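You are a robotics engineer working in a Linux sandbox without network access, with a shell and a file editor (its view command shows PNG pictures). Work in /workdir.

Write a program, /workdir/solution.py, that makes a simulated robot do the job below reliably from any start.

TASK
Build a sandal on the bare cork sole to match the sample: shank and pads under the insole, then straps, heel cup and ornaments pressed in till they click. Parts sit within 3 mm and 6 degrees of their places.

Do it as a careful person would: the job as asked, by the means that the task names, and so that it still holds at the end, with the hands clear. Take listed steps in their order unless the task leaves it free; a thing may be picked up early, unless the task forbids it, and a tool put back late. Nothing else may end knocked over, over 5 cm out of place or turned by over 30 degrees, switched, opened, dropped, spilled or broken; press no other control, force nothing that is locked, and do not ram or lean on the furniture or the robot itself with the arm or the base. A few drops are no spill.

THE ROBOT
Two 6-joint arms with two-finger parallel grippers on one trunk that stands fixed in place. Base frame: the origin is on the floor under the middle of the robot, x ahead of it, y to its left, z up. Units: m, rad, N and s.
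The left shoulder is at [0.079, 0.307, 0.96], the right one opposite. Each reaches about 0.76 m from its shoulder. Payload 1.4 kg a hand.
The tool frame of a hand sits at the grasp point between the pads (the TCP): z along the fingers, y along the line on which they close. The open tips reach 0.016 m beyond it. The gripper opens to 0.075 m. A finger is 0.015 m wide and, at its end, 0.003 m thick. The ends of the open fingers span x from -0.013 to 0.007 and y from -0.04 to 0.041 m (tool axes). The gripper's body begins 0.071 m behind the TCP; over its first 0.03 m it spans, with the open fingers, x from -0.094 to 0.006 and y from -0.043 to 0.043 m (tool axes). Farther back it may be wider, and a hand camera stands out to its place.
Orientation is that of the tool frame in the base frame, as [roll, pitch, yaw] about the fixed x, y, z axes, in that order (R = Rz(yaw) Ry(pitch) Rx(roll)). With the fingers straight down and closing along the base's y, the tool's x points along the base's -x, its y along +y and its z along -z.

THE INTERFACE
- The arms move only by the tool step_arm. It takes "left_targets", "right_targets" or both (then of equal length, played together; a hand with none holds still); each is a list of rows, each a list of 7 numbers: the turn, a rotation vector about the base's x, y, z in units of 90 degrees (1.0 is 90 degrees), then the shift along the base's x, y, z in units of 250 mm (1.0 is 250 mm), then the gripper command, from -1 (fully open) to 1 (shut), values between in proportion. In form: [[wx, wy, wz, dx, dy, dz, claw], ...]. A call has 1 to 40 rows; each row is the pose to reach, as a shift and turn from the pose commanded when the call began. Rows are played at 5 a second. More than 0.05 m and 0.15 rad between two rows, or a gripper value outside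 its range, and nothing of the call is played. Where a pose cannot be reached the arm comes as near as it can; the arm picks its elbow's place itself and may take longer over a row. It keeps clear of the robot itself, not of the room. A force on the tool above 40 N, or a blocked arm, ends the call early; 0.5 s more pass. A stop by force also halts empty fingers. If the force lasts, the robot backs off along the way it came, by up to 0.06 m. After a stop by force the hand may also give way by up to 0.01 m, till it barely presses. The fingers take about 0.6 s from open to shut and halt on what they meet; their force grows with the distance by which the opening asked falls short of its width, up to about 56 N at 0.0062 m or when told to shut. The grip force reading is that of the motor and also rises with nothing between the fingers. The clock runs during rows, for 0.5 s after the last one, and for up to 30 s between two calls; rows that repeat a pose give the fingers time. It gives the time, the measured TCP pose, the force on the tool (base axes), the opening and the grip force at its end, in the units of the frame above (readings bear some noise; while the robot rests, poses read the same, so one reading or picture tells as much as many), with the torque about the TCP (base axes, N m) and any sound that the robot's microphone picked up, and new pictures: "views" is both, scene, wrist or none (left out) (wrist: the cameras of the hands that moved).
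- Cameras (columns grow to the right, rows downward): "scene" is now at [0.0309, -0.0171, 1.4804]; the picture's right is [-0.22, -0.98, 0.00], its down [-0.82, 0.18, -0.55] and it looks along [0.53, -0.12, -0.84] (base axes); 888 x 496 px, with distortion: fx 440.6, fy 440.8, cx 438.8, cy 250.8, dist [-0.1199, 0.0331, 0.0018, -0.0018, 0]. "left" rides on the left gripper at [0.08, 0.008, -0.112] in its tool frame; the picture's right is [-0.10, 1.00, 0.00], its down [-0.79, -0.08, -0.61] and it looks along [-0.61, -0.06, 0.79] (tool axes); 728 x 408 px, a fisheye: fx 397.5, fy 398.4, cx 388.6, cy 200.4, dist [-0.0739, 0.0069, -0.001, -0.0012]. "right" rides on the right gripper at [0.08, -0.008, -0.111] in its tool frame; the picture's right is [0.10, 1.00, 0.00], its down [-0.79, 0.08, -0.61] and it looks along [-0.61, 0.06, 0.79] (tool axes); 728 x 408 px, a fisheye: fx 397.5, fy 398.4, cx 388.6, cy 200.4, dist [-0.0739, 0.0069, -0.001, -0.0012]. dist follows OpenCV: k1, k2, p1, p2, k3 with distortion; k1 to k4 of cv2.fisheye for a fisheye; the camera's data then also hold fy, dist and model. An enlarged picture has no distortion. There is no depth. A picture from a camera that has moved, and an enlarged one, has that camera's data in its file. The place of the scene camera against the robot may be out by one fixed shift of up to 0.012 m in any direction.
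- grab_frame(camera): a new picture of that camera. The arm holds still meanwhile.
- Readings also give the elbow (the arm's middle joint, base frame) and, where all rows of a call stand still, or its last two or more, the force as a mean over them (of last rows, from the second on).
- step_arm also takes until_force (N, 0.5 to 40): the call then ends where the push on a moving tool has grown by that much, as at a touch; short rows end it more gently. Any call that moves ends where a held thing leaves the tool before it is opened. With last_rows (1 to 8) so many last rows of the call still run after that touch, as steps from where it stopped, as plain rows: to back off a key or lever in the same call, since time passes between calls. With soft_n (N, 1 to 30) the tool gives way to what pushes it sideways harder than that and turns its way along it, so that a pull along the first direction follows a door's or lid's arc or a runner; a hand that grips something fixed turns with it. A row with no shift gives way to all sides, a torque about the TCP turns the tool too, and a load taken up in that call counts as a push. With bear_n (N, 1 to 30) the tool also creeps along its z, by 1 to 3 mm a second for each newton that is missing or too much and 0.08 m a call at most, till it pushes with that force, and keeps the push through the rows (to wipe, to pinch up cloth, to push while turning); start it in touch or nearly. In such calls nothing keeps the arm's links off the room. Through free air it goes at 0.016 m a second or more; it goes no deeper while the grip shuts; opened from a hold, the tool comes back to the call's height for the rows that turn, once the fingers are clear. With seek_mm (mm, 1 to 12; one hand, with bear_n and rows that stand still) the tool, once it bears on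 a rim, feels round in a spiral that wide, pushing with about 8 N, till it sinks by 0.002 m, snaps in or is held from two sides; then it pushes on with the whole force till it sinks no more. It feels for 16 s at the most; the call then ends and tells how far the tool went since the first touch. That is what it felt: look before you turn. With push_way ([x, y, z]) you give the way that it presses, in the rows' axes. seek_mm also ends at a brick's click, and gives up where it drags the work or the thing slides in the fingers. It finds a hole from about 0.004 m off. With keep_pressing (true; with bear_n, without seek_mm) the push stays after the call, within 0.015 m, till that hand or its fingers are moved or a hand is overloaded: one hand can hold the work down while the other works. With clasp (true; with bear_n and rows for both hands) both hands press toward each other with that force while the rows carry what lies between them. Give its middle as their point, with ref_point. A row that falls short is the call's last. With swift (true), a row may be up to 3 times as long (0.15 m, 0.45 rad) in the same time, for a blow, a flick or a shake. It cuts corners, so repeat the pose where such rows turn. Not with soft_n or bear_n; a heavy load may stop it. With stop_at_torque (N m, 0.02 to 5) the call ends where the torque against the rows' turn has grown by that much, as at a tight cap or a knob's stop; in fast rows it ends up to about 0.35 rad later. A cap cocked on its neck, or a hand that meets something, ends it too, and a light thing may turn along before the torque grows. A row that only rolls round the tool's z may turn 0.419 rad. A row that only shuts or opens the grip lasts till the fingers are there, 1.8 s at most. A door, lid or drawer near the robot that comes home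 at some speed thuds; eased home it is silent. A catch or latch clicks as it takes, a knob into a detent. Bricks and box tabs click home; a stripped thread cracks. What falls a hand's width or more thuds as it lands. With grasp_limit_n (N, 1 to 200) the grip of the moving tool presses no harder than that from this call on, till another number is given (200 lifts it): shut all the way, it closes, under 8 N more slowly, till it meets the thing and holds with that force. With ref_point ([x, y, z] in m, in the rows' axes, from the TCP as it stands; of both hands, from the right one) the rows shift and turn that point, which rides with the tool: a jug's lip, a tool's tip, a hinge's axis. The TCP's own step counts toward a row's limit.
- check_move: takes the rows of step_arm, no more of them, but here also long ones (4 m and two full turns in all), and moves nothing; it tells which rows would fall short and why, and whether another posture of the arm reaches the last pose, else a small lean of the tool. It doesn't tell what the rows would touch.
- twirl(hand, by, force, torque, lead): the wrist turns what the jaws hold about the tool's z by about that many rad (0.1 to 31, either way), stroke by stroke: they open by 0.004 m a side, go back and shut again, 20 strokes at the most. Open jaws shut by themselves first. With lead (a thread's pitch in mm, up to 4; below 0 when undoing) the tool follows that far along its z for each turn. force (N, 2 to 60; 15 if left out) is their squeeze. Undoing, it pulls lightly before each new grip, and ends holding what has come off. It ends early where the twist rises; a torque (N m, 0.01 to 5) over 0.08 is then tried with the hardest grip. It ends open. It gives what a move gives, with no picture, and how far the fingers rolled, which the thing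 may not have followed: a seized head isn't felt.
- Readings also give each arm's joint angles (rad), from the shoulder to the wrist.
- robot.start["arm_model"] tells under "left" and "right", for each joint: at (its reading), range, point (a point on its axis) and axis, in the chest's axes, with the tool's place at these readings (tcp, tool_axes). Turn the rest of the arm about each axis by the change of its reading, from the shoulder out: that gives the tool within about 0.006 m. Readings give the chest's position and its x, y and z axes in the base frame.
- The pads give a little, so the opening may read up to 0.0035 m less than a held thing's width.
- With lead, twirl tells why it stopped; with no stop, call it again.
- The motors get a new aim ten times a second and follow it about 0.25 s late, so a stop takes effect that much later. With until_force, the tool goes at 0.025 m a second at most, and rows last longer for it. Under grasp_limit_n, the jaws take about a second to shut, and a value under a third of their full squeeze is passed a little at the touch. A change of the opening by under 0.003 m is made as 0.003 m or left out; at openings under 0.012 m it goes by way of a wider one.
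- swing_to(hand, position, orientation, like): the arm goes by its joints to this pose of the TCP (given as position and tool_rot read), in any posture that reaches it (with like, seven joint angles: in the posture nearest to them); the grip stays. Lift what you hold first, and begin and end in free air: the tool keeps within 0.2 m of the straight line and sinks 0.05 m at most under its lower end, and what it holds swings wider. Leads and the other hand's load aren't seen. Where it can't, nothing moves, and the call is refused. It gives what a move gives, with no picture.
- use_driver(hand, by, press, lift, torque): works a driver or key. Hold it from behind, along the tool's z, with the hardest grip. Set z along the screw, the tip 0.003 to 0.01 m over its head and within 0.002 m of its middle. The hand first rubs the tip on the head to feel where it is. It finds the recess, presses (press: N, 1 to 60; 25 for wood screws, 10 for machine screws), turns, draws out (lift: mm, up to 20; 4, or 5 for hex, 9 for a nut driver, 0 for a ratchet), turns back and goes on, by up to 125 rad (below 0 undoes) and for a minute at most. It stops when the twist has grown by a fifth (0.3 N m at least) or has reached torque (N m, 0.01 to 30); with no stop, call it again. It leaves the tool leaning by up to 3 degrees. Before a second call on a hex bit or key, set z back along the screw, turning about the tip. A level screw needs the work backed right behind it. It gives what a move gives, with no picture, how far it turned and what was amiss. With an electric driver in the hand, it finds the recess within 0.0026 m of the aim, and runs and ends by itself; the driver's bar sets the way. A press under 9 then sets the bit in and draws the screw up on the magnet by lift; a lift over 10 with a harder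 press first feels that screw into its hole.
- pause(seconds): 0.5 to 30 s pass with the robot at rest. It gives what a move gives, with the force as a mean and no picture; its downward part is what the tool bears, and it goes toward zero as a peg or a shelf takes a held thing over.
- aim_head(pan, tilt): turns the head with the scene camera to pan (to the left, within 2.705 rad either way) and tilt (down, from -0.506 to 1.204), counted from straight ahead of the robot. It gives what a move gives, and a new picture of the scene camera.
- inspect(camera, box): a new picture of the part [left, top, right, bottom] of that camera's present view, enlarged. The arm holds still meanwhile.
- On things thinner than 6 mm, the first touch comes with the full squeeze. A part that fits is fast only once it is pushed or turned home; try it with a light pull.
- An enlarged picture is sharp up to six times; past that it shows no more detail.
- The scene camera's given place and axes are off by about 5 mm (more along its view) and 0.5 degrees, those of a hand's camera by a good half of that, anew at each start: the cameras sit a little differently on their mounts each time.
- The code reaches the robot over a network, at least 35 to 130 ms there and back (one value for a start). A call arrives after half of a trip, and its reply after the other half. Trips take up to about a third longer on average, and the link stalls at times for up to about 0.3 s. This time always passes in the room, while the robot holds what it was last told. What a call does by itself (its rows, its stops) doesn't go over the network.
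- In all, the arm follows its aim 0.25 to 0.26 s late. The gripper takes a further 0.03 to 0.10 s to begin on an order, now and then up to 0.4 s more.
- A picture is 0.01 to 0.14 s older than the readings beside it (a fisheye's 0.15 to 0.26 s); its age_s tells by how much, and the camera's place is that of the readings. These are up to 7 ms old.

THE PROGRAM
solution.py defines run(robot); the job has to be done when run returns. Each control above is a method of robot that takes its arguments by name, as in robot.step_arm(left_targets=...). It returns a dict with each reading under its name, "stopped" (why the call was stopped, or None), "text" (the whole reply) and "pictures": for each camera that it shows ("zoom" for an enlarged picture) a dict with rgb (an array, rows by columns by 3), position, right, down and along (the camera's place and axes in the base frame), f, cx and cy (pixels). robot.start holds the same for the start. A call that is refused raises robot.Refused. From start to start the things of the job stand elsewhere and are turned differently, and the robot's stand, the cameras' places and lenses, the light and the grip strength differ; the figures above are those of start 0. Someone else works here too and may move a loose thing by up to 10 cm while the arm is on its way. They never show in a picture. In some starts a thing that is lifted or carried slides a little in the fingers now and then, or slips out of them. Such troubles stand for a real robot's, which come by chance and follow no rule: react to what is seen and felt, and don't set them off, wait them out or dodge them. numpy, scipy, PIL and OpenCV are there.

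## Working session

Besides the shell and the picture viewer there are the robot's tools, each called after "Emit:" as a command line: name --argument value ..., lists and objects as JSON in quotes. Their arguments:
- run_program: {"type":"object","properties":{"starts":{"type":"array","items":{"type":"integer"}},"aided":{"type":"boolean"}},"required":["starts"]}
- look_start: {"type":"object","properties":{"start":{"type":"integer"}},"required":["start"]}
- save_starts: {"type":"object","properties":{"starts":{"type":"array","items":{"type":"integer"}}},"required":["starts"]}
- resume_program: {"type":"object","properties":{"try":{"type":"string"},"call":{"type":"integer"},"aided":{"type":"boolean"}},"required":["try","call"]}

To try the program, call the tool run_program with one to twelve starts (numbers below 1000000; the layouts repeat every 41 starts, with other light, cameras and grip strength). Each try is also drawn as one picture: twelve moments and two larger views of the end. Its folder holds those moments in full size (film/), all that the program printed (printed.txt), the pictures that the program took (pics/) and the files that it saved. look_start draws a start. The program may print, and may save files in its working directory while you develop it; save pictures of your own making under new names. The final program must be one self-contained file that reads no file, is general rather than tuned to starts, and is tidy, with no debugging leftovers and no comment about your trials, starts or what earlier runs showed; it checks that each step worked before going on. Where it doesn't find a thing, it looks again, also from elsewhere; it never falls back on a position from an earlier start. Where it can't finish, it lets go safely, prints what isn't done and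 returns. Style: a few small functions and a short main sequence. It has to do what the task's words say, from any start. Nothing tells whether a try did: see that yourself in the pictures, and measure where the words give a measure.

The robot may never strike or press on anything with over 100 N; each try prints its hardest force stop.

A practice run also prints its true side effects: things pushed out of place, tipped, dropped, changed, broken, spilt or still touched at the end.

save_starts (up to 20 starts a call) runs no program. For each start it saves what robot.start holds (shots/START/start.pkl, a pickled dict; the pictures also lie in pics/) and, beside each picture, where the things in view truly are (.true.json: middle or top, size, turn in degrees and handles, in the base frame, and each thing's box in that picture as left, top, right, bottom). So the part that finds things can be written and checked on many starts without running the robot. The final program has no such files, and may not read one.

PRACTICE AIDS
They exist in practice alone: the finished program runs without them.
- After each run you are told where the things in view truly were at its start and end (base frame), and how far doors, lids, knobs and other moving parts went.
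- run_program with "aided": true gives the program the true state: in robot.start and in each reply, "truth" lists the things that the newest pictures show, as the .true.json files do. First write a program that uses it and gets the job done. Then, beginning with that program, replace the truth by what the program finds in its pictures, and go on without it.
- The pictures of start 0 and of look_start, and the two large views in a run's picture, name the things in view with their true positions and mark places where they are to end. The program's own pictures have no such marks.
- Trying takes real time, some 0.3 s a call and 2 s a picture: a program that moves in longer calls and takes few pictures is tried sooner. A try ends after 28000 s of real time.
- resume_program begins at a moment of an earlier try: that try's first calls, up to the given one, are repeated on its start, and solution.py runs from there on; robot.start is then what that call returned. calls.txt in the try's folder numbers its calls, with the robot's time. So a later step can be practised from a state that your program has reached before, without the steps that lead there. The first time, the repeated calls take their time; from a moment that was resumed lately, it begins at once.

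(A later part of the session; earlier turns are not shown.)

```bash
cd /workdir; wc -l src/*.py; cat src/00* src/10_geom.py src/20_models.py
```

```text
  208 src/10_geom.py
  171 src/20_models.py
  187 src/30_vision.py
  180 src/40_find.py
  174 src/50_arm.py
  260 src/60_plan.py
  182 src/70_bench.py
   82 src/80_work.py
  220 src/85_fit.py
 1664 total
import copy
import functools
import itertools

import cv2
import numpy as np
from scipy import ndimage, sparse
from scipy.interpolate import CubicSpline
from scipy.optimize import least_squares
from scipy.spatial.transform import Rotation

MM = 0.001
UP = np.array([0.0, 0.0, 1.0])


# ---------------------------------------------------------------- geometry

def turn(axis, angle):
    """Rotation matrices about axis 0, 1 or 2."""
    angle = np.asarray(angle, float)
    i, j = (axis + 1) % 3, (axis + 2) % 3
    R = np.zeros(angle.shape + (3, 3))
    R[..., axis, axis] = 1
    R[..., i, i] = R[..., j, j] = np.cos(angle)
    R[..., j, i] = np.sin(angle)
    R[..., i, j] = -np.sin(angle)
    return R


def pose(R=np.eye(3), p=(0, 0, 0)):
    R, p = np.asarray(R, float), np.asarray(p, float)
    T = np.zeros(np.broadcast_shapes(R.shape[:-2], p.shape[:-1]) + (4, 4))
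    T[..., :3, :3], T[..., :3, 3], T[..., 3, 3] = R, p, 1
    return T


def shift(*p):
    return pose(p=np.ravel(p))


def inv(T):
    Rt = T[..., :3, :3].swapaxes(-1, -2)
    return pose(Rt, -(Rt @ T[..., :3, 3:])[..., 0])


def apply(T, points):
    return points @ T[..., :3, :3].swapaxes(-1, -2) + T[..., None, :3, 3]


def unit(v):
    return v / (np.linalg.norm(v, axis=-1, keepdims=True) + 1e-12)


def few(points):
    return points[::max(1, len(points) // 150)]


def rotvec(R):
    return Rotation.from_matrix(R[..., :3, :3]).as_rotvec()


def gap(A, B):
    """Shift and turn (6 numbers, in the parent's axes) that take pose B to pose A."""
    return np.r_[A[:3, 3] - B[:3, 3], rotvec(A[:3, :3] @ B[:3, :3].T)]


def nudged(T, d):
    return pose(Rotation.from_rotvec(d[3:]).as_matrix() @ T[:3, :3], T[:3, 3] + d[:3])


# ---------------------------------------------------------------- solids

TABLE, LEATHER, CORK, PIT, BLACK, BEIGE, WOOD, GOLD, SILVER, STEEL, BLUE, GREEN, FINGER, SHADE, CARD = range(15)
TONES = np.array([
    (0, 0, 0), (-0.26, 0.52, 0.21), (-0.12, 0.29, 0.21), (-0.2, 0.29, 0.2), (-0.47, 0.1, 0.02), (0.04, 0.08, 0.08),
    (-0.15, 0.24, 0.2), (-0.16, 0.28, 0.65), (-0.02, -0.05, -0.1), (-0.08, -0.07, -0.14), (-0.11, -0.84, -0.5),
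    (-0.14, -0.58, 0.54), (-0.36, -0.04, -0.13), (-0.41, 0.52, 0.29), (0.11, -0.035, -0.07)], np.float32)


def area_vector(loop):
    return np.cross(loop, np.roll(loop, -1, axis=0)).sum(0) / 2


def loft(rings, material, caps=True):
    """Faces of the solid that runs through these rings of points (mm)."""
    rings = np.asarray(rings, float)
    sides = np.stack([rings[:-1], np.roll(rings[:-1], -1, 1), np.roll(rings[1:], -1, 1), rings[1:]], 2)
    loops = list(sides.reshape(-1, 4, 3)) + [rings[0][::-1], rings[-1]]
    way = 1 if sum(area_vector(loop) @ loop.mean(0) for loop in loops) > 0 else -1
    return [(material, [loop[::way]]) for loop in (loops if caps else loops[:-2])]


def level(outline, z):
    return np.c_[outline, np.full(len(outline), z)]


def prism(outline, low, high, material, caps=True):
    return loft([level(outline, low), level(outline, high)], material, caps)


def pit(outline, low, high, material):
    """Walls of a hollow."""
    return [(material, [loop[::-1]]) for _, (loop,) in prism(outline, low, high, material, caps=False)]


def flat(outline, z, material, holes=()):
    loop = level(outline, z)
    return [(material, [loop[::1 if area_vector(loop)[2] > 0 else -1]] + [level(h, z) for h in holes])]


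def oblong(w, h, x=0, y=0, r=0, steps=4):
    corners = np.array([[1, 1], [-1, 1], [-1, -1], [1, -1]]) * [w / 2 - r, h / 2 - r] + [x, y]
    if not r:
        return corners
    a = (np.arange(4)[:, None] + np.linspace(0, 1, steps + 1)) * np.pi / 2
    return (corners[:, None] + r * np.stack([np.cos(a), np.sin(a)], -1)).reshape(-1, 2)


def circle(r, x=0, y=0, n=24):
    a = np.arange(n) * 2 * np.pi / n
    return np.c_[x + r * np.cos(a), y + r * np.sin(a)]


def lathe(profile, material, n=24, x=0):
    return loft([level(circle(r, x, 0, n), z) for r, z in profile], material)


def curve(points, count):
    """A smooth line through the points."""
    run = np.r_[0, np.cumsum(np.linalg.norm(np.diff(points, axis=0), axis=1))]
    return CubicSpline(run, points)(np.interp(np.linspace(0, len(run) - 1, count), np.arange(len(run)), run))


def moved(faces, T):
    return [(m, [loop @ T[:3, :3].T + T[:3, 3] / MM for loop in loops]) for m, loops in faces]


def loop_normals(loop):
    return unit(np.roll(loop, -1, 0) - np.roll(loop, 1, 0))[:, ::-1] * [1, -1]


def normals_of(line):
    d = unit(np.gradient(line, axis=0))
    return np.c_[d[:, 1], -d[:, 0]]


class Solid:
    """Flat faces with their colours, and the edges where they meet."""

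    def __init__(self, faces):
        self.faces = faces
        self.material = np.array([m for m, _ in faces])
        self.normal = unit(np.array([area_vector(loops[0]) for _, loops in faces]))
        self.anchor = np.array([loops[0].mean(0) for _, loops in faces]) * MM
        loops = [(f, loop) for f, (_, ls) in enumerate(faces) for loop in ls]
        ends = np.concatenate([np.stack([loop, np.roll(loop, -1, 0)], 1) for _, loop in loops])
        owner = np.concatenate([np.full(len(loop), f) for f, loop in loops])
        ids = np.unique(ends.reshape(-1, 3).round(4) + 0.0, axis=0, return_inverse=True)[1].reshape(-1, 2)
        _, self.first, edge = np.unique(np.sort(ids, 1), axis=0, return_index=True, return_inverse=True)
        self.ends = ends[self.first] * MM
        self.sides = np.stack([owner[self.first]] * 2, 1)
        self.sides[edge.ravel(), 1] = owner
        self.rims = sparse.csr_matrix((np.ones(len(owner), np.float32), (owner, edge.ravel())))
        a, b = self.sides.T
        self.sharp = (a == b) | (self.material[a] != self.material[b]) | ((self.normal[a] * self.normal[b]).sum(1) < 0.8)
        self.points = np.unique(self.ends.reshape(-1, 3), axis=0)
        self.low, self.high = self.points.min(0), self.points.max(0)
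        self.middle = (self.low + self.high) / 2
        self.radius = np.linalg.norm(self.points - self.middle, axis=1).max()

    def skin(self):
        """Points on the surface, about a millimetre apart, and their materials."""
        points, materials = [], []
        for (material, loops), n in zip(self.faces, self.normal):
            u = unit(loops[0][1] - loops[0][0])
            axes = np.stack([u, np.cross(n, u)])
            plane = [(loop - loops[0][0]) @ axes.T for loop in loops]
            low, size = plane[0].min(0), np.ptp(plane[0], axis=0) + 1e-6
            cells = np.ceil(size).astype(int)
            mask = cv2.fillPoly(np.zeros(cells[::-1] + 1, np.uint8),
                                [np.rint((p - low) / size * cells).astype(np.int32) for p in plane], 1)
            points.append((np.argwhere(mask)[:, ::-1] * size / cells + low) @ axes + loops[0][0])
            materials.append(np.full(len(points[-1]), material))
        points = np.concatenate(points)
        keep = np.unique(np.rint(points / 0.9).astype(int) @ [1, 1000, 1000000], return_index=True)[1]
        return points[keep] * MM, np.concatenate(materials)[keep]

    def hit(self, T, rays):
        """Depth and face met by each ray (x, y at depth 1) of a camera in whose frame this lies at T."""
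        depth, face = np.full(len(rays), np.inf), np.full(len(rays), -1)
        ends = apply(T, self.ends)
        if ends[..., 2].max() < 0.02:
            return depth, face
        ends = (ends[..., :2] / np.maximum(ends[..., 2:], 0.005)).astype(np.float32)
        near = np.flatnonzero(((rays >= ends.min((0, 1))) & (rays <= ends.max((0, 1)))).all(1))
        (x0, y0), (x1, y1) = ends.transpose(1, 2, 0)[..., None]
        x, y = rays[near].T.astype(np.float32)
        crossed = ((y0 > y) != (y1 > y)) & (((x1 - x0) * (y - y0) > (y1 - y0) * (x - x0)) == (y1 > y0))
        normal = self.normal @ T[:3, :3].T
        offset = (normal * apply(T, self.anchor)).sum(1)
        front = np.flatnonzero(offset < 0)
        f, r = np.nonzero((self.rims[front] @ crossed.astype(np.float32)).astype(np.int8) & 1)
        f, r = front[f], near[r]
        z = np.abs(offset[f] / ((normal[f, :2] * rays[r]).sum(1) + normal[f, 2] + 1e-12))
        order = np.argsort(-z)
        depth[r[order]], face[r[order]] = z[order], f[order]
        return depth, face


# ---------------------------------------------------------------- the things, measured in mm

TOP, FLOOR, TAB, PIN = 34.0, 31.1, 9.5, 5.2
OUTLINE = curve(np.array([
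    (-0.7, -127.8), (-17.9, -122.3), (-26.6, -115.2), (-33.3, -104.1), (-37.2, -87.1), (-39.5, -59.7),
    (-41.7, -30.8), (-45.9, -1.4), (-48.9, 26.0), (-48.6, 48.6), (-44.4, 71.7), (-37.4, 91.2), (-27.2, 107.4),
    (-15.2, 119.1), (-3.3, 125.3), (8.7, 127.0), (18.4, 125.1), (28.0, 118.5), (37.1, 106.7), (44.6, 89.0),
    (48.3, 68.9), (49.0, 44.9), (45.8, 20.4), (40.3, -9.2), (37.3, -34.7), (37.0, -63.7), (35.6, -88.6),
    (31.9, -104.3), (25.2, -115.3), (16.5, -122.4), (-0.7, -127.8)]), 91)[:-1]
SLOTS = {"heel cup": (-0.78, -82.0, 32.23, 10), "instep strap": (-2.0, -22.5, 34.94, 20),
         "wide strap": (-1.6, 29.7, 41.95, 28), "toe strap": (2.39, 73.8, 39.95, 12)}
POCKETS = {"shank": (oblong(14, 90), -1.62, -17.57, 6), "heel pad": (circle(17.85, n=32), -0.61, -90.86, 9),
           "forefoot pad": (oblong(52, 30, r=12), 0.38, 53.74, 9)}
ARCHES = {
    "toe strap": [(40.0, 9.5), (38.9, 16.3), (35.6, 22.1), (29.9, 27.0), (21.6, 30.7), (11.6, 33.1), (0, 34.0)],
    "wide strap": [(42.0, 9.5), (40.8, 23.1), (37.6, 33.5), (32.2, 41.7), (24.2, 47.5), (13.7, 50.6), (0, 51.8)],
    "instep strap": [(35.0, 9.5), (34.3, 29.3), (32.0, 46.4), (28.1, 59.8), (25.6, 64.7), (22.5, 68.6),
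                     (18.7, 71.2), (14.2, 72.9), (0, 74.0)]}
CUP_WALL = [(32.6, 45.2, 28.9), (31.7, 36.9, 37.2), (30.4, 27.9, 43.8), (27.9, 19.6, 48.8), (23.7, 12.3, 52.4),
            (17.2, 5.9, 55.2), (9.1, 1.9, 56.8), (0, 0.1, 57.3)]


def mirrored(half):
    half = np.array(half, float)
    other = half[-2::-1].copy()
    other[:, 0] *= -1
    return np.r_[half, other]


def inset(by, from_slots):
    """The sole's outline drawn in by so much, with a notch where a slot comes near."""
    line = OUTLINE + by * loop_normals(OUTLINE)
    for x, y, half, width in SLOTS.values():
        ends = y + np.array([-1, 1]) * (width / 2 + 3 + from_slots)
        for side, end in itertools.product((-1, 1), ends):
            after = np.roll(line, -1, 0)
            i = np.flatnonzero(((line[:, 1] > end) != (after[:, 1] > end)) & (line[:, 0] * side > 0))[0]
            cuts = [line[i] + (after[i] - line[i]) * (end + d - line[i, 1]) / (after[i, 1] - line[i, 1])
                    for d in (0.01 * side, -0.01 * side)]
            if abs(cuts[0][0] - x) > half - 2 - from_slots:
                line = np.insert(line, i + 1, cuts, axis=0)
        beside = (line[:, 1] > ends[0]) & (line[:, 1] < ends[1])
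        line[beside, 0] = x + np.clip(line[beside, 0] - x, 2 + from_slots - half, half - 2 - from_slots)
    return line


def sole_faces():
    slots = [oblong(10.8, 3.8, -0.75, -122.4)]
    slots += [oblong(3.8, width + 0.8, x + side * half, y) for x, y, half, width in SLOTS.values() for side in (-1, 1)]
    pockets = [(shape * (1 + 1.15 / np.ptp(shape, axis=0)) + [x, y], FLOOR - depth)
               for shape, x, y, depth in POCKETS.values()]
    recess = inset(8.6, 0)
    faces = prism(OUTLINE, 0, 5.1, BLACK, False) + prism(OUTLINE, 5.1, 31, CORK, False)
    faces += prism(OUTLINE, 31, TOP, LEATHER, False) + flat(OUTLINE, TOP, LEATHER, [recess] + slots)
    faces += pit(recess, FLOOR, TOP, SHADE) + flat(recess, FLOOR, CORK, [shape for shape, _ in pockets])
    for slot in slots:
        faces += pit(slot, 24, TOP, SHADE) + flat(slot, 24, SHADE)
    for shape, low in pockets:
        faces += pit(shape, low, FLOOR, PIT) + flat(shape, low, PIT)
    return faces


def pad_faces(name, material):
    shape, _, _, depth = POCKETS[name]
    return loft([level(shape - by * loop_normals(shape), z) for by, z in ((0.9, 0), (0, 0.9), (0, depth - 0.9), (0.9, depth))], material)


def tab_faces(width, x, y=0.0, angle=0.0):
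    rings = [level(oblong(1.2, width - 2.8), 0), level(oblong(3, width), 2), level(oblong(3, width), TAB - 0.001)]
    return moved(loft(rings, LEATHER), pose(turn(2, angle), [x * MM, y * MM, 0]))


def arch_of(name):
    line = curve(mirrored(ARCHES[name]), 2 * len(mirrored(ARCHES[name])) - 1)
    normals = normals_of(line)
    normals[[0, -1]] = (1, 0), (-1, 0)
    return line, normals


def strap_faces(name):
    width, (line, normals) = SLOTS[name][3], arch_of(name)
    rings = [[(x + i * nx * 1.48, j * (width / 2 + 2.95), z + i * nz * 1.48) for i, j in oblong(2, 2)]
             for (x, z), (nx, nz) in zip(line, normals)]
    return loft(rings, LEATHER) + tab_faces(width, line[0, 0]) + tab_faces(width, -line[0, 0])


def cup_faces():
    wall = curve(mirrored(CUP_WALL), 29)
    rings = [[(*(point[:2] + i * normal * 1.35), z) for i, z in ((1, TAB), (-1, TAB), (-1, point[2]), (1, point[2]))]
             for point, normal in zip(wall, normals_of(wall))]
    return loft(rings, LEATHER) + tab_faces(10, 32.23, 40.4) + tab_faces(10, -32.23, 40.4) + tab_faces(10, 0, 0, np.pi / 2)


def stud_faces(radius, dome, pin, material):
    cap = [(dome * np.cos(a), 11 + 3.1 * np.sin(a)) for a in np.radians([0, 25, 50, 72])]
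    return (lathe([(0.6 * pin, 0), (pin, 1.2), (pin, PIN - 0.001)], material, 12)
            + lathe([(radius, PIN), (radius, 10.5)] + cap, material))


def buckle_faces():
    half = mirrored([(25.5, 0), (24.7, 5.2), (20.8, 9.1), (14.2, 11.5), (8.0, 11.7), (0, 10.7)])
    line, a = curve(np.r_[half, -half[1:]], 41)[:-1], np.arange(12) * np.pi / 6
    plan = line[:, None] + 2.6 * np.cos(a)[:, None] * loop_normals(line)[:, None]
    rings = np.dstack([plan, 6 + 2.05 * np.sin(a) - 4 * (plan[..., 0] / 25) ** 2])
    faces = loft(np.r_[rings, rings[:1]], GOLD, False) + prism(oblong(22, 11.5), PIN, 7.8, GOLD)
    faces += prism(oblong(8.7, 18), PIN + 0.1, 7.5, GOLD) + prism(oblong(20, 9.5), 7.81, 8.4, STEEL)
    return faces + sum((lathe([(0.3, 0.2), (1.4, 1.6), (1, 2.3), (1, PIN - 0.01)], STEEL, 12, x) for x in (-7, 7)), [])


def stand_faces():
    posts = prism(circle(6, 0, 7, 12), 6.01, 18, WOOD) + prism(circle(5, 0, 45, 12), 6.01, 18, WOOD)
    return prism(oblong(50, 150), 0, 6, WOOD) + prism(oblong(18, 64, 0, -38), 6.01, 18, WOOD) + posts


def sign_faces():
    card = np.array([(-19.5, -45, 2), (-1.1, -45, 48), (-1.1, 45, 48), (-19.5, 45, 2)])
    return loft([[(-20, y, 0), (20, y, 0), (0, y, 50)] for y in (-48, 48)], WOOD) + [(CARD, [card])]


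def seat(x, y, z):
    return shift(x * MM, y * MM, z * MM)


def on_strap(name):
    return SEATS[name] @ seat(0, 0, ARCHES[name][-1][1] + 1.5 - PIN)


SEATS = {name: seat(x, y, FLOOR - depth) for name, (_, x, y, depth) in POCKETS.items()}
SEATS["insole"] = seat(0, 0, FLOOR)
SEATS.update({name: seat(*SLOTS[name][:2], TOP - TAB) for name in ARCHES})
SEATS["heel cup"] = seat(-0.77, -122.4, TOP - TAB)
CARRIERS = {"small stud": "toe strap", "buckle": "wide strap", "large stud": "instep strap"}
SEATS.update({name: on_strap(strap) for name, strap in CARRIERS.items()})

FACES = {"shank": prism(POCKETS["shank"][0], 0, 6, STEEL), "heel pad": pad_faces("heel pad", BLUE),
         "forefoot pad": pad_faces("forefoot pad", GREEN)}
FACES.update({name: strap_faces(name) for name in ARCHES})
FACES.update({
    "sole": sole_faces(), "insole": prism(inset(9.6, 1), 0, 4, BEIGE), "heel cup": cup_faces(),
    "small stud": stud_faces(7, 5.1, 2.1, GOLD), "large stud": stud_faces(11, 8, 3, SILVER), "buckle": buckle_faces(),
    "stand": stand_faces(), "block": prism(oblong(50, 30), 0, 12, WOOD), "rest": prism(oblong(30, 220), 0, 14, WOOD),
    "sign": sign_faces()})


@functools.lru_cache(maxsize=20)
def sandal(parts):
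    """The sole with these parts in their places."""
    shown = [name for name in parts if name not in POCKETS or "insole" not in parts]
    return Solid(FACES["sole"] + [face for name in shown for face in moved(FACES[name], SEATS[name])])


FACES["sample"] = [(m, [loop[::-1] * [-1, 1, 1] for loop in loops]) for m, loops in sandal(tuple(SEATS)).faces]
SOLIDS = {name: Solid(faces) for name, faces in FACES.items()}

FINGER_RINGS = [(16, 4.2, -3.8, 0.1, 1.8), (15.5, 6, -5.4, 0.1, 2.7), (2, 6, -17.7, 0.1, 5.2), (-11.4, 6.1, -29.9, 0.9, 7.6),
                (-24.3, 6.2, -41, 1.6, 12.9), (-47.6, 6.3, -63, 3, 22.6), (-62, 6.4, -90, 3.6, 25)]


def tips(opening):
    """Corners of the pads' ends in the tool frame; they reach a little beyond what shows of the fingers."""
    return np.array([(x, y * (opening / 2 + 3), 17.2) for x in (-7.7, 7.7) for y in (-1, 1)]) * MM


@functools.lru_cache(maxsize=40)
def fingers(opening):
    """Both fingers in the tool frame, at this opening in mm."""
    return Solid(sum((loft([[(x, side * (opening / 2 + y), z)
                             for x, y in ((front, inner), (front, outer), (back, min(outer, inner + 3)), (back, inner))]
                            for z, front, back, inner, outer in FINGER_RINGS], FINGER) for side in (-1, 1)), []))cat: 'src/00*': No such file or directory
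```

```bash
cd /workdir; cat src/30_vision.py src/40_find.py
```

```text
# ---------------------------------------------------------------- seeing

def tone(rgb):
    """Brightness, redness and yellowness, such that light and colour cast only add to them."""
    r, g, b = np.moveaxis(np.log(np.asarray(rgb, np.float32) + 6), -1, 0)
    return np.stack([0.35 * (r + g + b) / 3, 1.3 * (r - g), 0.9 * (g - b)], -1).astype(np.float32)


def sample(image, pixels):
    x, y = np.moveaxis(pixels.astype(np.float32), -1, 0)
    return cv2.remap(image, x, y, cv2.INTER_LINEAR, borderMode=cv2.BORDER_REPLICATE)


def raw_pixels(lens, points):
    """Where points in a camera's frame show in its distorted picture."""
    r = np.linalg.norm(points[:, :2], axis=1, keepdims=True) + 1e-9
    out = np.arctan2(r, points[:, 2:]) if lens["model"] == "fisheye" else r / points[:, 2:]
    return lens["f"] * out * (1 + lens["dist"][0] * out ** 2 + lens["dist"][1] * out ** 4) * points[:, :2] / r + [lens["cx"], lens["cy"]]


class Picture:
    """A picture without distortion and its camera's pose in some frame."""

    def __init__(self, shot, T=None):
        self.T = pose(np.c_[shot["right"], shot["down"], shot["along"]], shot["position"]) if T is None else T
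        self.f, self.centre = shot["f"], np.array([shot["cx"], shot["cy"]]) - 0.5
        self.rgb = np.asarray(shot["rgb"])
        self.size = np.array(self.rgb.shape[1::-1])
        self.blurs = {}

    def placed(self, T):
        other = copy.copy(self)
        other.T = T
        return other

    def scale(self, point):
        """Pixels to a metre at this point."""
        return self.f / ((point - self.T[:3, 3]) @ self.T[:3, 2])

    def tones(self, blur):
        if blur not in self.blurs:
            self.blurs[blur] = tone(cv2.GaussianBlur(self.rgb.astype(np.float32), (0, 0), blur))
        return self.blurs[blur]

    def pixels(self, points):
        local = (points - self.T[:3, 3]) @ self.T[:3, :3]
        return local[..., :2] / np.maximum(local[..., 2:], 1e-3) * self.f + self.centre

    def shows(self, points, margin=0):
        pixels = self.pixels(points)
        return ((pixels > margin) & (pixels < self.size - margin)).all(-1)

    def read(self, pixels, blur):
        return sample(self.tones(blur), pixels)


class Outline:
    """Points on the visible edges of a solid, with the change of tone to be expected across each."""

    def __init__(self, picture, solid, T, others=(), count=400):
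        view = inv(picture.T)
        local = view @ T
        front = ((inv(local)[:3, 3] - solid.anchor) * solid.normal).sum(1) > 0
        a, b = front[solid.sides.T]
        edges = np.flatnonzero((a != b) | (a & solid.sharp))
        ends = picture.pixels(apply(T, solid.ends[edges]))
        along = ends[:, 1] - ends[:, 0]
        run = np.r_[0, np.cumsum(np.minimum(np.linalg.norm(along, axis=1), 1000))]
        at = np.arange(0.5, count) / count * run[-1]
        k = np.searchsorted(run, at) - 1
        edge, part = edges[k], (at - run[k]) / (run[k + 1] - run[k])
        points = solid.ends[edge, 0] + part[:, None] * (solid.ends[edge, 1] - solid.ends[edge, 0])
        depth, pixels = apply(local, points)[:, 2], picture.pixels(apply(T, points))
        normal = unit(along[k])[:, ::-1] * [1, -1]
        rays = (np.r_[pixels - 0.05 * normal, pixels + 0.05 * normal] - picture.centre) / picture.f
        z, face = solid.hit(local, rays)
        own = face >= 0
        material = np.where(own, solid.material[face], TABLE)
        for other, place in others:
            z2, face2 = other.hit(view @ place, rays)
            nearer = z2 < z
            z[nearer], material[nearer], own[nearer] = z2[nearer], other.material[face2[nearer]], False
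        z, own, material, face = (v.reshape(2, -1) for v in (z, own, material, face))
        on = own & (np.abs(z - depth) < 0.6 * MM)
        smooth = on.all(0) & (material[0] == material[1]) & (solid.normal[face].prod(0).sum(1) > 0.8)
        keep = on.any(0) & (z.min(0) > depth - 0.6 * MM) & ~smooth & picture.shows(apply(T, points), 3) & (depth > 0.02)
        self.edge, self.part, self.points, self.normal = edge[keep], part[keep], points[keep], normal[keep]
        self.pixels, self.material, self.on = pixels[keep], material[:, keep], on[:, keep]
        self.change = TONES[self.material[1]] - TONES[self.material[0]]
        self.plain = np.linalg.norm(self.change, axis=1) < 0.05
        self.change[self.plain] = [0.1, 0, 0]
        self.spacing = run[-1] / count

    def strength(self, step):
        """How well steps of tone, one set for each point, agree with those expected: 0 to 1."""
        shape = (-1,) + (1,) * (step.ndim - 2)
        size = np.linalg.norm(self.change, axis=1).reshape(shape)
        seen = np.einsum("n...k,nk->n...", step, unit(self.change).astype(np.float32))
        seen = np.where(self.plain.reshape(shape), np.abs(step[..., 0]), seen)
        return np.maximum(seen, 0) / (np.abs(seen) + 0.25 * size + 0.03)

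    def measure(self, picture, reach):
        """Offset of the best edge within reach (pixels) along each point's normal, and its strength."""
        blur = 0.8 if reach < 10 else 1.5
        stride = max(0.5, reach / 16)
        s = np.arange(-reach, reach + 0.01, stride)
        line = self.pixels[:, None] + s[:, None] * self.normal[:, None]
        n, t = self.normal[:, None], self.normal[:, None, ::-1] * [1, -1]
        step = sum(picture.read(line + 1.3 * blur * n + k * t, blur) - picture.read(line - 1.3 * blur * n + k * t, blur)
                   for k in (-1.5, 0, 1.5)) / 3
        power = self.strength(step)
        peak = (power[:, 1:-1] >= power[:, :-2]) & (power[:, 1:-1] > power[:, 2:])
        best = np.argmax(peak * power[:, 1:-1] * (1 - 0.35 * (s[1:-1] / reach) ** 2), axis=1)
        rows = np.arange(len(best))
        a, b, c = (power[rows, best + i] for i in range(3))
        offset = s[best + 1] + stride * np.clip(0.5 * (a - c) / np.minimum(a - 2 * b + c, -1e-6), -1, 1)
        return offset, b * peak[rows, best]


def slopes(picture, outline, T):
    """Pixels by which each outline point moves along its normal for a nudge of the pose T."""
    world = apply(T, outline.points)
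    local = (world - picture.T[:3, 3]) @ picture.T[:3, :3]
    n = outline.normal
    g = np.c_[n, -(n * local[:, :2]).sum(1) / local[:, 2]] * (picture.f / local[:, 2:]) @ picture.T[:3, :3].T
    return np.c_[g, np.cross(world - T[:3, 3], g)]


def slide(picture, outline, reach):
    """The shift in the picture, up to reach pixels, at which the outline fits best, and how well."""
    stride = max(1.5, reach / 20)
    s = np.arange(-reach, reach + 0.01, stride)
    grid = np.stack(np.meshgrid(s, s), -1).reshape(-1, 2)
    blur = round(0.7 * stride * 2) / 2
    at, n = outline.pixels[:, None] + grid, 1.5 * blur * outline.normal[:, None]
    power = outline.strength(picture.read(at + n, blur) - picture.read(at - n, blur))
    weight = np.where(outline.plain, 0.3, 1.0)
    score = weight @ power / weight.sum() * (1 - 0.1 * (grid ** 2).sum(1) / reach ** 2)
    return grid[score.argmax()], score.max()


def swung(picture, solid, T, reach, others=()):
    """The pose T, swung about the camera by up to reach metres to where the solid's outline fits best."""
    outline = Outline(picture, solid, T, others, 250)
    if len(outline.points) < 15:
        return T
    eye, middle = picture.T[:3, 3], apply(T, outline.points).mean(0)
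    step = picture.T[:3, :2] @ slide(picture, outline, reach * picture.scale(middle))[0] / picture.scale(middle)
    R = Rotation.align_vectors([middle + step - eye], [middle - eye])[0].as_matrix()
    return pose(R, eye - R @ eye) @ T


def belief(T, pivot, spread):
    """Information on the pose T, from spreads of its shift and turn along and about the axes of a pivot."""
    back, arm = pivot[:3, :3].T, pivot[:3, 3] - T[:3, 3]
    A = np.block([[back, back @ np.cross(np.eye(3), arm).T], [0 * back, back]]) / np.array(spread)[:, None]
    return A.T @ A


class Fit:
    """The pose of a solid that best explains the edges in some pictures, given a guess and its spread."""

    def __init__(self, views, solid, guess, spread, reaches=(16, 8, 4, 3), start=None, count=500):
        self.T = guess if start is None else start
        prior = np.diag(1 / np.square(spread)) if np.ndim(spread) == 1 else spread
        self.quality, self.info, self.seen = 0.0, prior, 0
        for reach in reaches:
            outlines = [(p, Outline(p, solid, self.T, others, count)) for p, others in views]
            outlines = [(p, o) for p, o in outlines if len(o.points)]
            if sum(len(o.points) for _, o in outlines) < 15:
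                self.quality = 0.0
                return
            J = np.concatenate([slopes(p, o, self.T) for p, o in outlines])
            offset, power = np.concatenate([o.measure(p, reach) for p, o in outlines], axis=1)
            plain = np.concatenate([o.plain for _, o in outlines])
            density = np.concatenate([np.full(len(o.points), min(1, o.spacing / 12)) for _, o in outlines])
            trust = np.clip(power / 0.6, 0, 1) ** 2 * np.where(plain, 0.3, 1) * density
            d, pull = np.zeros(6), gap(guess, self.T)
            for scale in reach * np.geomspace(0.6, 0.2, 6):
                w = trust / (1 + ((offset - J @ d) / scale) ** 2) ** 2 / (0.7 * scale) ** 2
                self.info = J.T @ (w[:, None] * J) + prior
                d = np.linalg.solve(self.info, J.T @ (w * offset) + prior @ pull)
            self.T = nudged(self.T, d)
            good = (np.abs(offset - J @ d) < reach / 2) & (power > 0.3)
            self.quality, self.seen = np.average(good, weights=np.where(plain, 0.1, 1)), len(good)


# ---------------------------------------------------------------- finding things on the table

TABLE_Z, TABLE_SIZE = 0.74, np.array([0.42, 1.2])
TILTS = {"shank": (0,), "toe strap": (0, 90), "wide strap": (0, 90), "instep strap": (0, 90), "heel cup": (0, 90),
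         "small stud": (0, 42, 90, 180), "large stud": (0, 30, 90, 180), "buckle": (0, 180)}
SUPPORTS = {"shank": ("block", 0.012), "insole": ("rest", 0.014), "buckle": ("stand", 0.018)}
ROUND = ("heel pad", "small stud", "large stud")
SEARCH_ORDER = (("sole",), ("sample",), ("insole", "buckle", "shank", "heel pad", "forefoot pad"), ("stand",), ("sign",),
                ("heel cup", *ARCHES), ("large stud", "small stud"))
REVERSIBLE = ("shank", "forefoot pad", "buckle", *ARCHES)


def lying(name, tilt, x=0.0, y=0.0, yaw=0.0, level=0.0):
    """Pose of a thing that rests, tilted by so many degrees, with its middle over (x, y)."""
    solid, R = SOLIDS[name], turn(0, np.radians(tilt))
    base = np.r_[(R @ solid.middle)[:2], (solid.points @ R[2]).min()]
    return pose(turn(2, yaw), [x, y, TABLE_Z + level]) @ pose(R, -base)


def middle_of(name, T):
    return apply(T, SOLIDS[name].middle[None])[..., 0, :]


def settled(name, T):
    """The resting pose that is nearest to T."""
    x, y, z = middle_of(name, T)
    tilt = np.degrees(np.arccos(np.clip(T[2, 2], -1, 1)))
    tilt = min(TILTS.get(name, (0,)), key=lambda t: abs(t - tilt))
    yaw = np.arctan2(T[1, 0], T[0, 0]) if tilt % 180 == 0 else np.arctan2(T[0, 2], -T[1, 2])
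    return min((lying(name, tilt, x, y, yaw, level) for level in levels_of(name)), key=lambda P: abs(middle_of(name, P)[2] - z))


def twins_of(name):
    """Turns that leave a part looking the same."""
    count = 24 if name in ROUND else 2 if name in REVERSIBLE else 1
    return pose(turn(2, np.arange(count) * 2 * np.pi / count))


def levels_of(name):
    return (SUPPORTS[name][1], 0.0) if name in SUPPORTS else (0.0,)


def yaws_of(name, tilt, step):
    if name in ROUND and tilt % 180 == 0:
        return np.zeros(1)
    return np.arange(0, np.pi if name in REVERSIBLE and tilt % 180 == 0 else 2 * np.pi, np.radians(step))


def top_view(shots, size=0.0006):
    """One picture, looking straight down, from several that were taken from the same place."""
    first = Picture(shots[0])
    eye, R = first.T[:3, 3], np.array([[0, -1, 0], [-1, 0, 0], [0, 0, -1.0]])
    f, centre = (eye[2] - TABLE_Z) / size, (np.array([0.9, 0.92]) - eye[1::-1]) / size
    rgb = np.zeros((int(0.82 / size), int(1.7 / size), 3), np.uint8)
    back = np.linalg.inv([[f, 0, centre[0] - 0.5], [0, f, centre[1] - 0.5], [0, 0, 1]])
    for p in map(Picture, shots):
        warp = np.array([[p.f, 0, p.centre[0]], [0, p.f, p.centre[1]], [0, 0, 1]]) @ p.T[:3, :3].T @ R @ back
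        cv2.warpPerspective(p.rgb, warp, rgb.shape[1::-1], rgb, cv2.INTER_LINEAR | cv2.WARP_INVERSE_MAP,
                            cv2.BORDER_TRANSPARENT)
    return Picture({"rgb": rgb, "f": f, "cx": centre[0], "cy": centre[1]}, pose(R, eye))


def ground(picture, pixels, height=TABLE_Z):
    """Where the rays of these pixels come down to that height."""
    rays = np.concatenate([(pixels - picture.centre) / picture.f, np.ones(pixels.shape[:-1] + (1,))], -1)
    rays = rays @ picture.T[:3, :3].T
    return picture.T[:3, 3] + rays * (height - picture.T[2, 3]) / np.minimum(rays[..., 2:], -1e-3)


def find_table(view):
    """Near right and far left corner of the table's top."""
    step = 0.004
    grid = np.stack(np.meshgrid(np.arange(0.1, 0.92, step), np.arange(-0.9, 1.0, step), [TABLE_Z], indexing="ij"), -1)[:, :, 0]
    tones = view.read(view.pixels(grid), 1.5)
    central = (np.abs(grid[..., 0] - 0.48) < 0.1) & (np.abs(grid[..., 1]) < 0.4)
    off = np.linalg.norm((tones - np.median(tones[central], axis=0)) * [0.2, 1, 1], axis=-1)
    deep, wide = np.rint(TABLE_SIZE / step).astype(int)
    weights = np.repeat([-4, 0, 1, 4], [8, 3, deep - 8, 8])[:, None] * np.ones(wide)
    sums = cv2.matchTemplate(np.exp(-(off / 0.06) ** 2).astype(np.float32), weights.astype(np.float32), cv2.TM_CCORR)
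    row, column = np.unravel_index(sums.argmax(), sums.shape)
    light = np.median(tones[:, column:column + wide, 0], axis=1)
    near_far = np.clip(row + 11 + deep + np.arange(-4, 12), 0, len(light) - 1)
    shadow = near_far[(light - ndimage.median_filter(light, 7))[near_far].argmin()]
    corner = np.array([grid[shadow, 0, 0] - step - TABLE_SIZE[0], grid[0, column, 1]])
    return np.array([corner, corner + TABLE_SIZE])


class Finder:
    """Finds resting things in one picture by their colours, and checks them by their edges."""

    def __init__(self, picture, table, lean=0.01):
        self.picture, self.others, self.spread = picture, [], [0.01, 0.01, lean / 5, lean, lean, 0.2]
        self.shrink = max(1, round(0.0012 * picture.f / (picture.T[2, 3] - TABLE_Z)))
        tones = picture.tones(0.8)[::self.shrink, ::self.shrink]
        spots = ground(picture, np.indices(tones.shape[1::-1]).T * self.shrink)[..., :2]
        on_table = ((spots > table[0]) & (spots < table[1])).all(-1)
        self.open = ((spots > table[0]) & (spots < table[1] + [0.07, 0.02])).all(-1).astype(np.float32)
        self.tones = tones - np.median(tones[on_table], axis=0)
        self.on_table, self.matches = on_table, {}

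    def match(self, material):
        """How much each pixel is like this material: 1 if alike, 0 if no more so than the table."""
        if material not in self.matches:
            weights = np.array([0.6 if material in (BLACK, CARD) else 0.25, 1, 1], np.float32)
            apart = np.linalg.norm(TONES[material] * weights)
            off = np.linalg.norm((self.tones - TONES[material]) * weights, axis=-1)
            self.matches[material] = np.clip(1.3 * (1 - off / apart), 0, 1)
        return self.matches[material] * self.open

    def pattern(self, solid, T, cells=26):
        """Pixels of a grid over the solid and the material that each shows."""
        pixels = self.picture.pixels(apply(T, solid.points))
        pitch = np.ptp(pixels, axis=0).prod() ** 0.5 / cells
        grid = np.stack(np.meshgrid(*map(np.arange, pixels.min(0) - 3 * pitch, pixels.max(0) + 3 * pitch, [pitch] * 2)), -1)
        rays = (grid.reshape(-1, 2) - self.picture.centre) / self.picture.f
        face = solid.hit(inv(self.picture.T) @ T, rays)[1].reshape(grid.shape[:2])
        ring = ndimage.binary_dilation(face >= 0, iterations=3) & ~ndimage.binary_dilation(face >= 0)
        return grid[face >= 0] / self.shrink, solid.material[face[face >= 0]], grid[ring] / self.shrink

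    def guesses(self, name, solid, spots=5):
        """Likely poses of a thing, by colour alone, each with its score."""
        centre = ground(self.picture, np.argwhere(self.on_table).mean(0)[::-1] * self.shrink)
        shares = np.bincount(self.pattern(solid, lying(name, 0, *centre[:2]))[1])
        radius = solid.radius * self.picture.f / (self.picture.T[2, 3] - TABLE_Z) / self.shrink
        maps = {m: cv2.GaussianBlur(self.match(m), (0, 0), radius / 25) for m in np.unique(solid.material)}
        own = np.max([maps[m] for m in np.flatnonzero(shares > 0.15 * shares.sum())], axis=0)
        heat = cv2.GaussianBlur(own * self.on_table, (0, 0), radius / 2.5)
        peaks = np.argwhere((heat == ndimage.maximum_filter(heat, int(radius) + 1)) & (heat > 0.03))
        steps = np.linspace(-0.6, 0.6, 17) * radius
        shifts = np.stack(np.meshgrid(steps, steps), -1).reshape(-1, 1, 2)
        found = []
        for peak in sorted(peaks, key=lambda p: -heat[tuple(p)])[:spots]:
            for tilt in (0,) if name in CARRIERS else TILTS.get(name, (0,)):
                height = middle_of(name, lying(name, tilt, level=levels_of(name)[0]))[2]
                spot = ground(self.picture, peak[::-1] * self.shrink, height)
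                for yaw in yaws_of(name, tilt, 12):
                    inside, materials, ring = self.pattern(solid, lying(name, tilt, *spot[:2], yaw, levels_of(name)[0]))
                    score = sum(sample(maps[m], inside[materials == m] + shifts).sum(1) for m in np.unique(materials))
                    score = (score - 0.7 * sample(own, ring + shifts).sum(1)) / len(inside)
                    x, y, _ = ground(self.picture, (peak[::-1] + shifts[score.argmax(), 0]) * self.shrink, height)
                    found.append((score.max(), tilt, x, y, yaw))
        return sorted(found, reverse=True)

    def check(self, solid, guess):
        return Fit([(self.picture, self.others)], solid, guess, self.spread, (12, 8, 5, 3), count=250)

    def find(self, name, solid, last):
        """A score from 0 to 1 and the best pose for a thing, which may still be where it was last."""
        if last is not None and (fit := self.check(solid, last)).quality > 0.65:
            return fit.quality, fit.T
        best = (0.0, None)
        for score, tilt, x, y, yaw in self.guesses(name, solid)[:5]:
            fit = self.check(solid, lying(name, tilt, x, y, yaw, levels_of(name)[0]))
            best = max(best, (fit.quality * min(1, score / 0.5), fit.T), key=lambda b: b[0])
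        return best

    def search(self, solids, last):
        """Poses of those things that the picture shows, the large and the plainest first."""
        poses = {}
        for group in SEARCH_ORDER:
            found = {name: self.find(name, solids[name], last.get(name)) for name in group if name in solids}
            while found and max(score for score, _ in found.values()) > 0.35:
                name = max(found, key=lambda n: found[n][0])
                poses[name] = found.pop(name)[1]
                self.explain(solids[name], poses[name])
                for other, (_, T) in found.items():
                    if T is not None and np.linalg.norm(middle_of(other, T) - middle_of(name, poses[name])) < 0.05:
                        found[other] = self.find(other, solids[other], None)
        return poses

    def explain(self, solid, T):
        """Leaves the pixels of a thing that was found out of further searches."""
        self.others.append((solid, T))
        pixels = np.rint(self.picture.pixels(apply(T, solid.skin[0])) / self.shrink).astype(int)
        pixels = pixels[((pixels >= 0) & (pixels < self.open.shape[::-1])).all(1)]
        covered = np.zeros(self.open.shape, np.uint8)
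        covered[pixels[:, 1], pixels[:, 0]] = 1
        self.open[cv2.dilate(covered, np.ones((4, 4), np.uint8)) > 0] = 0
```

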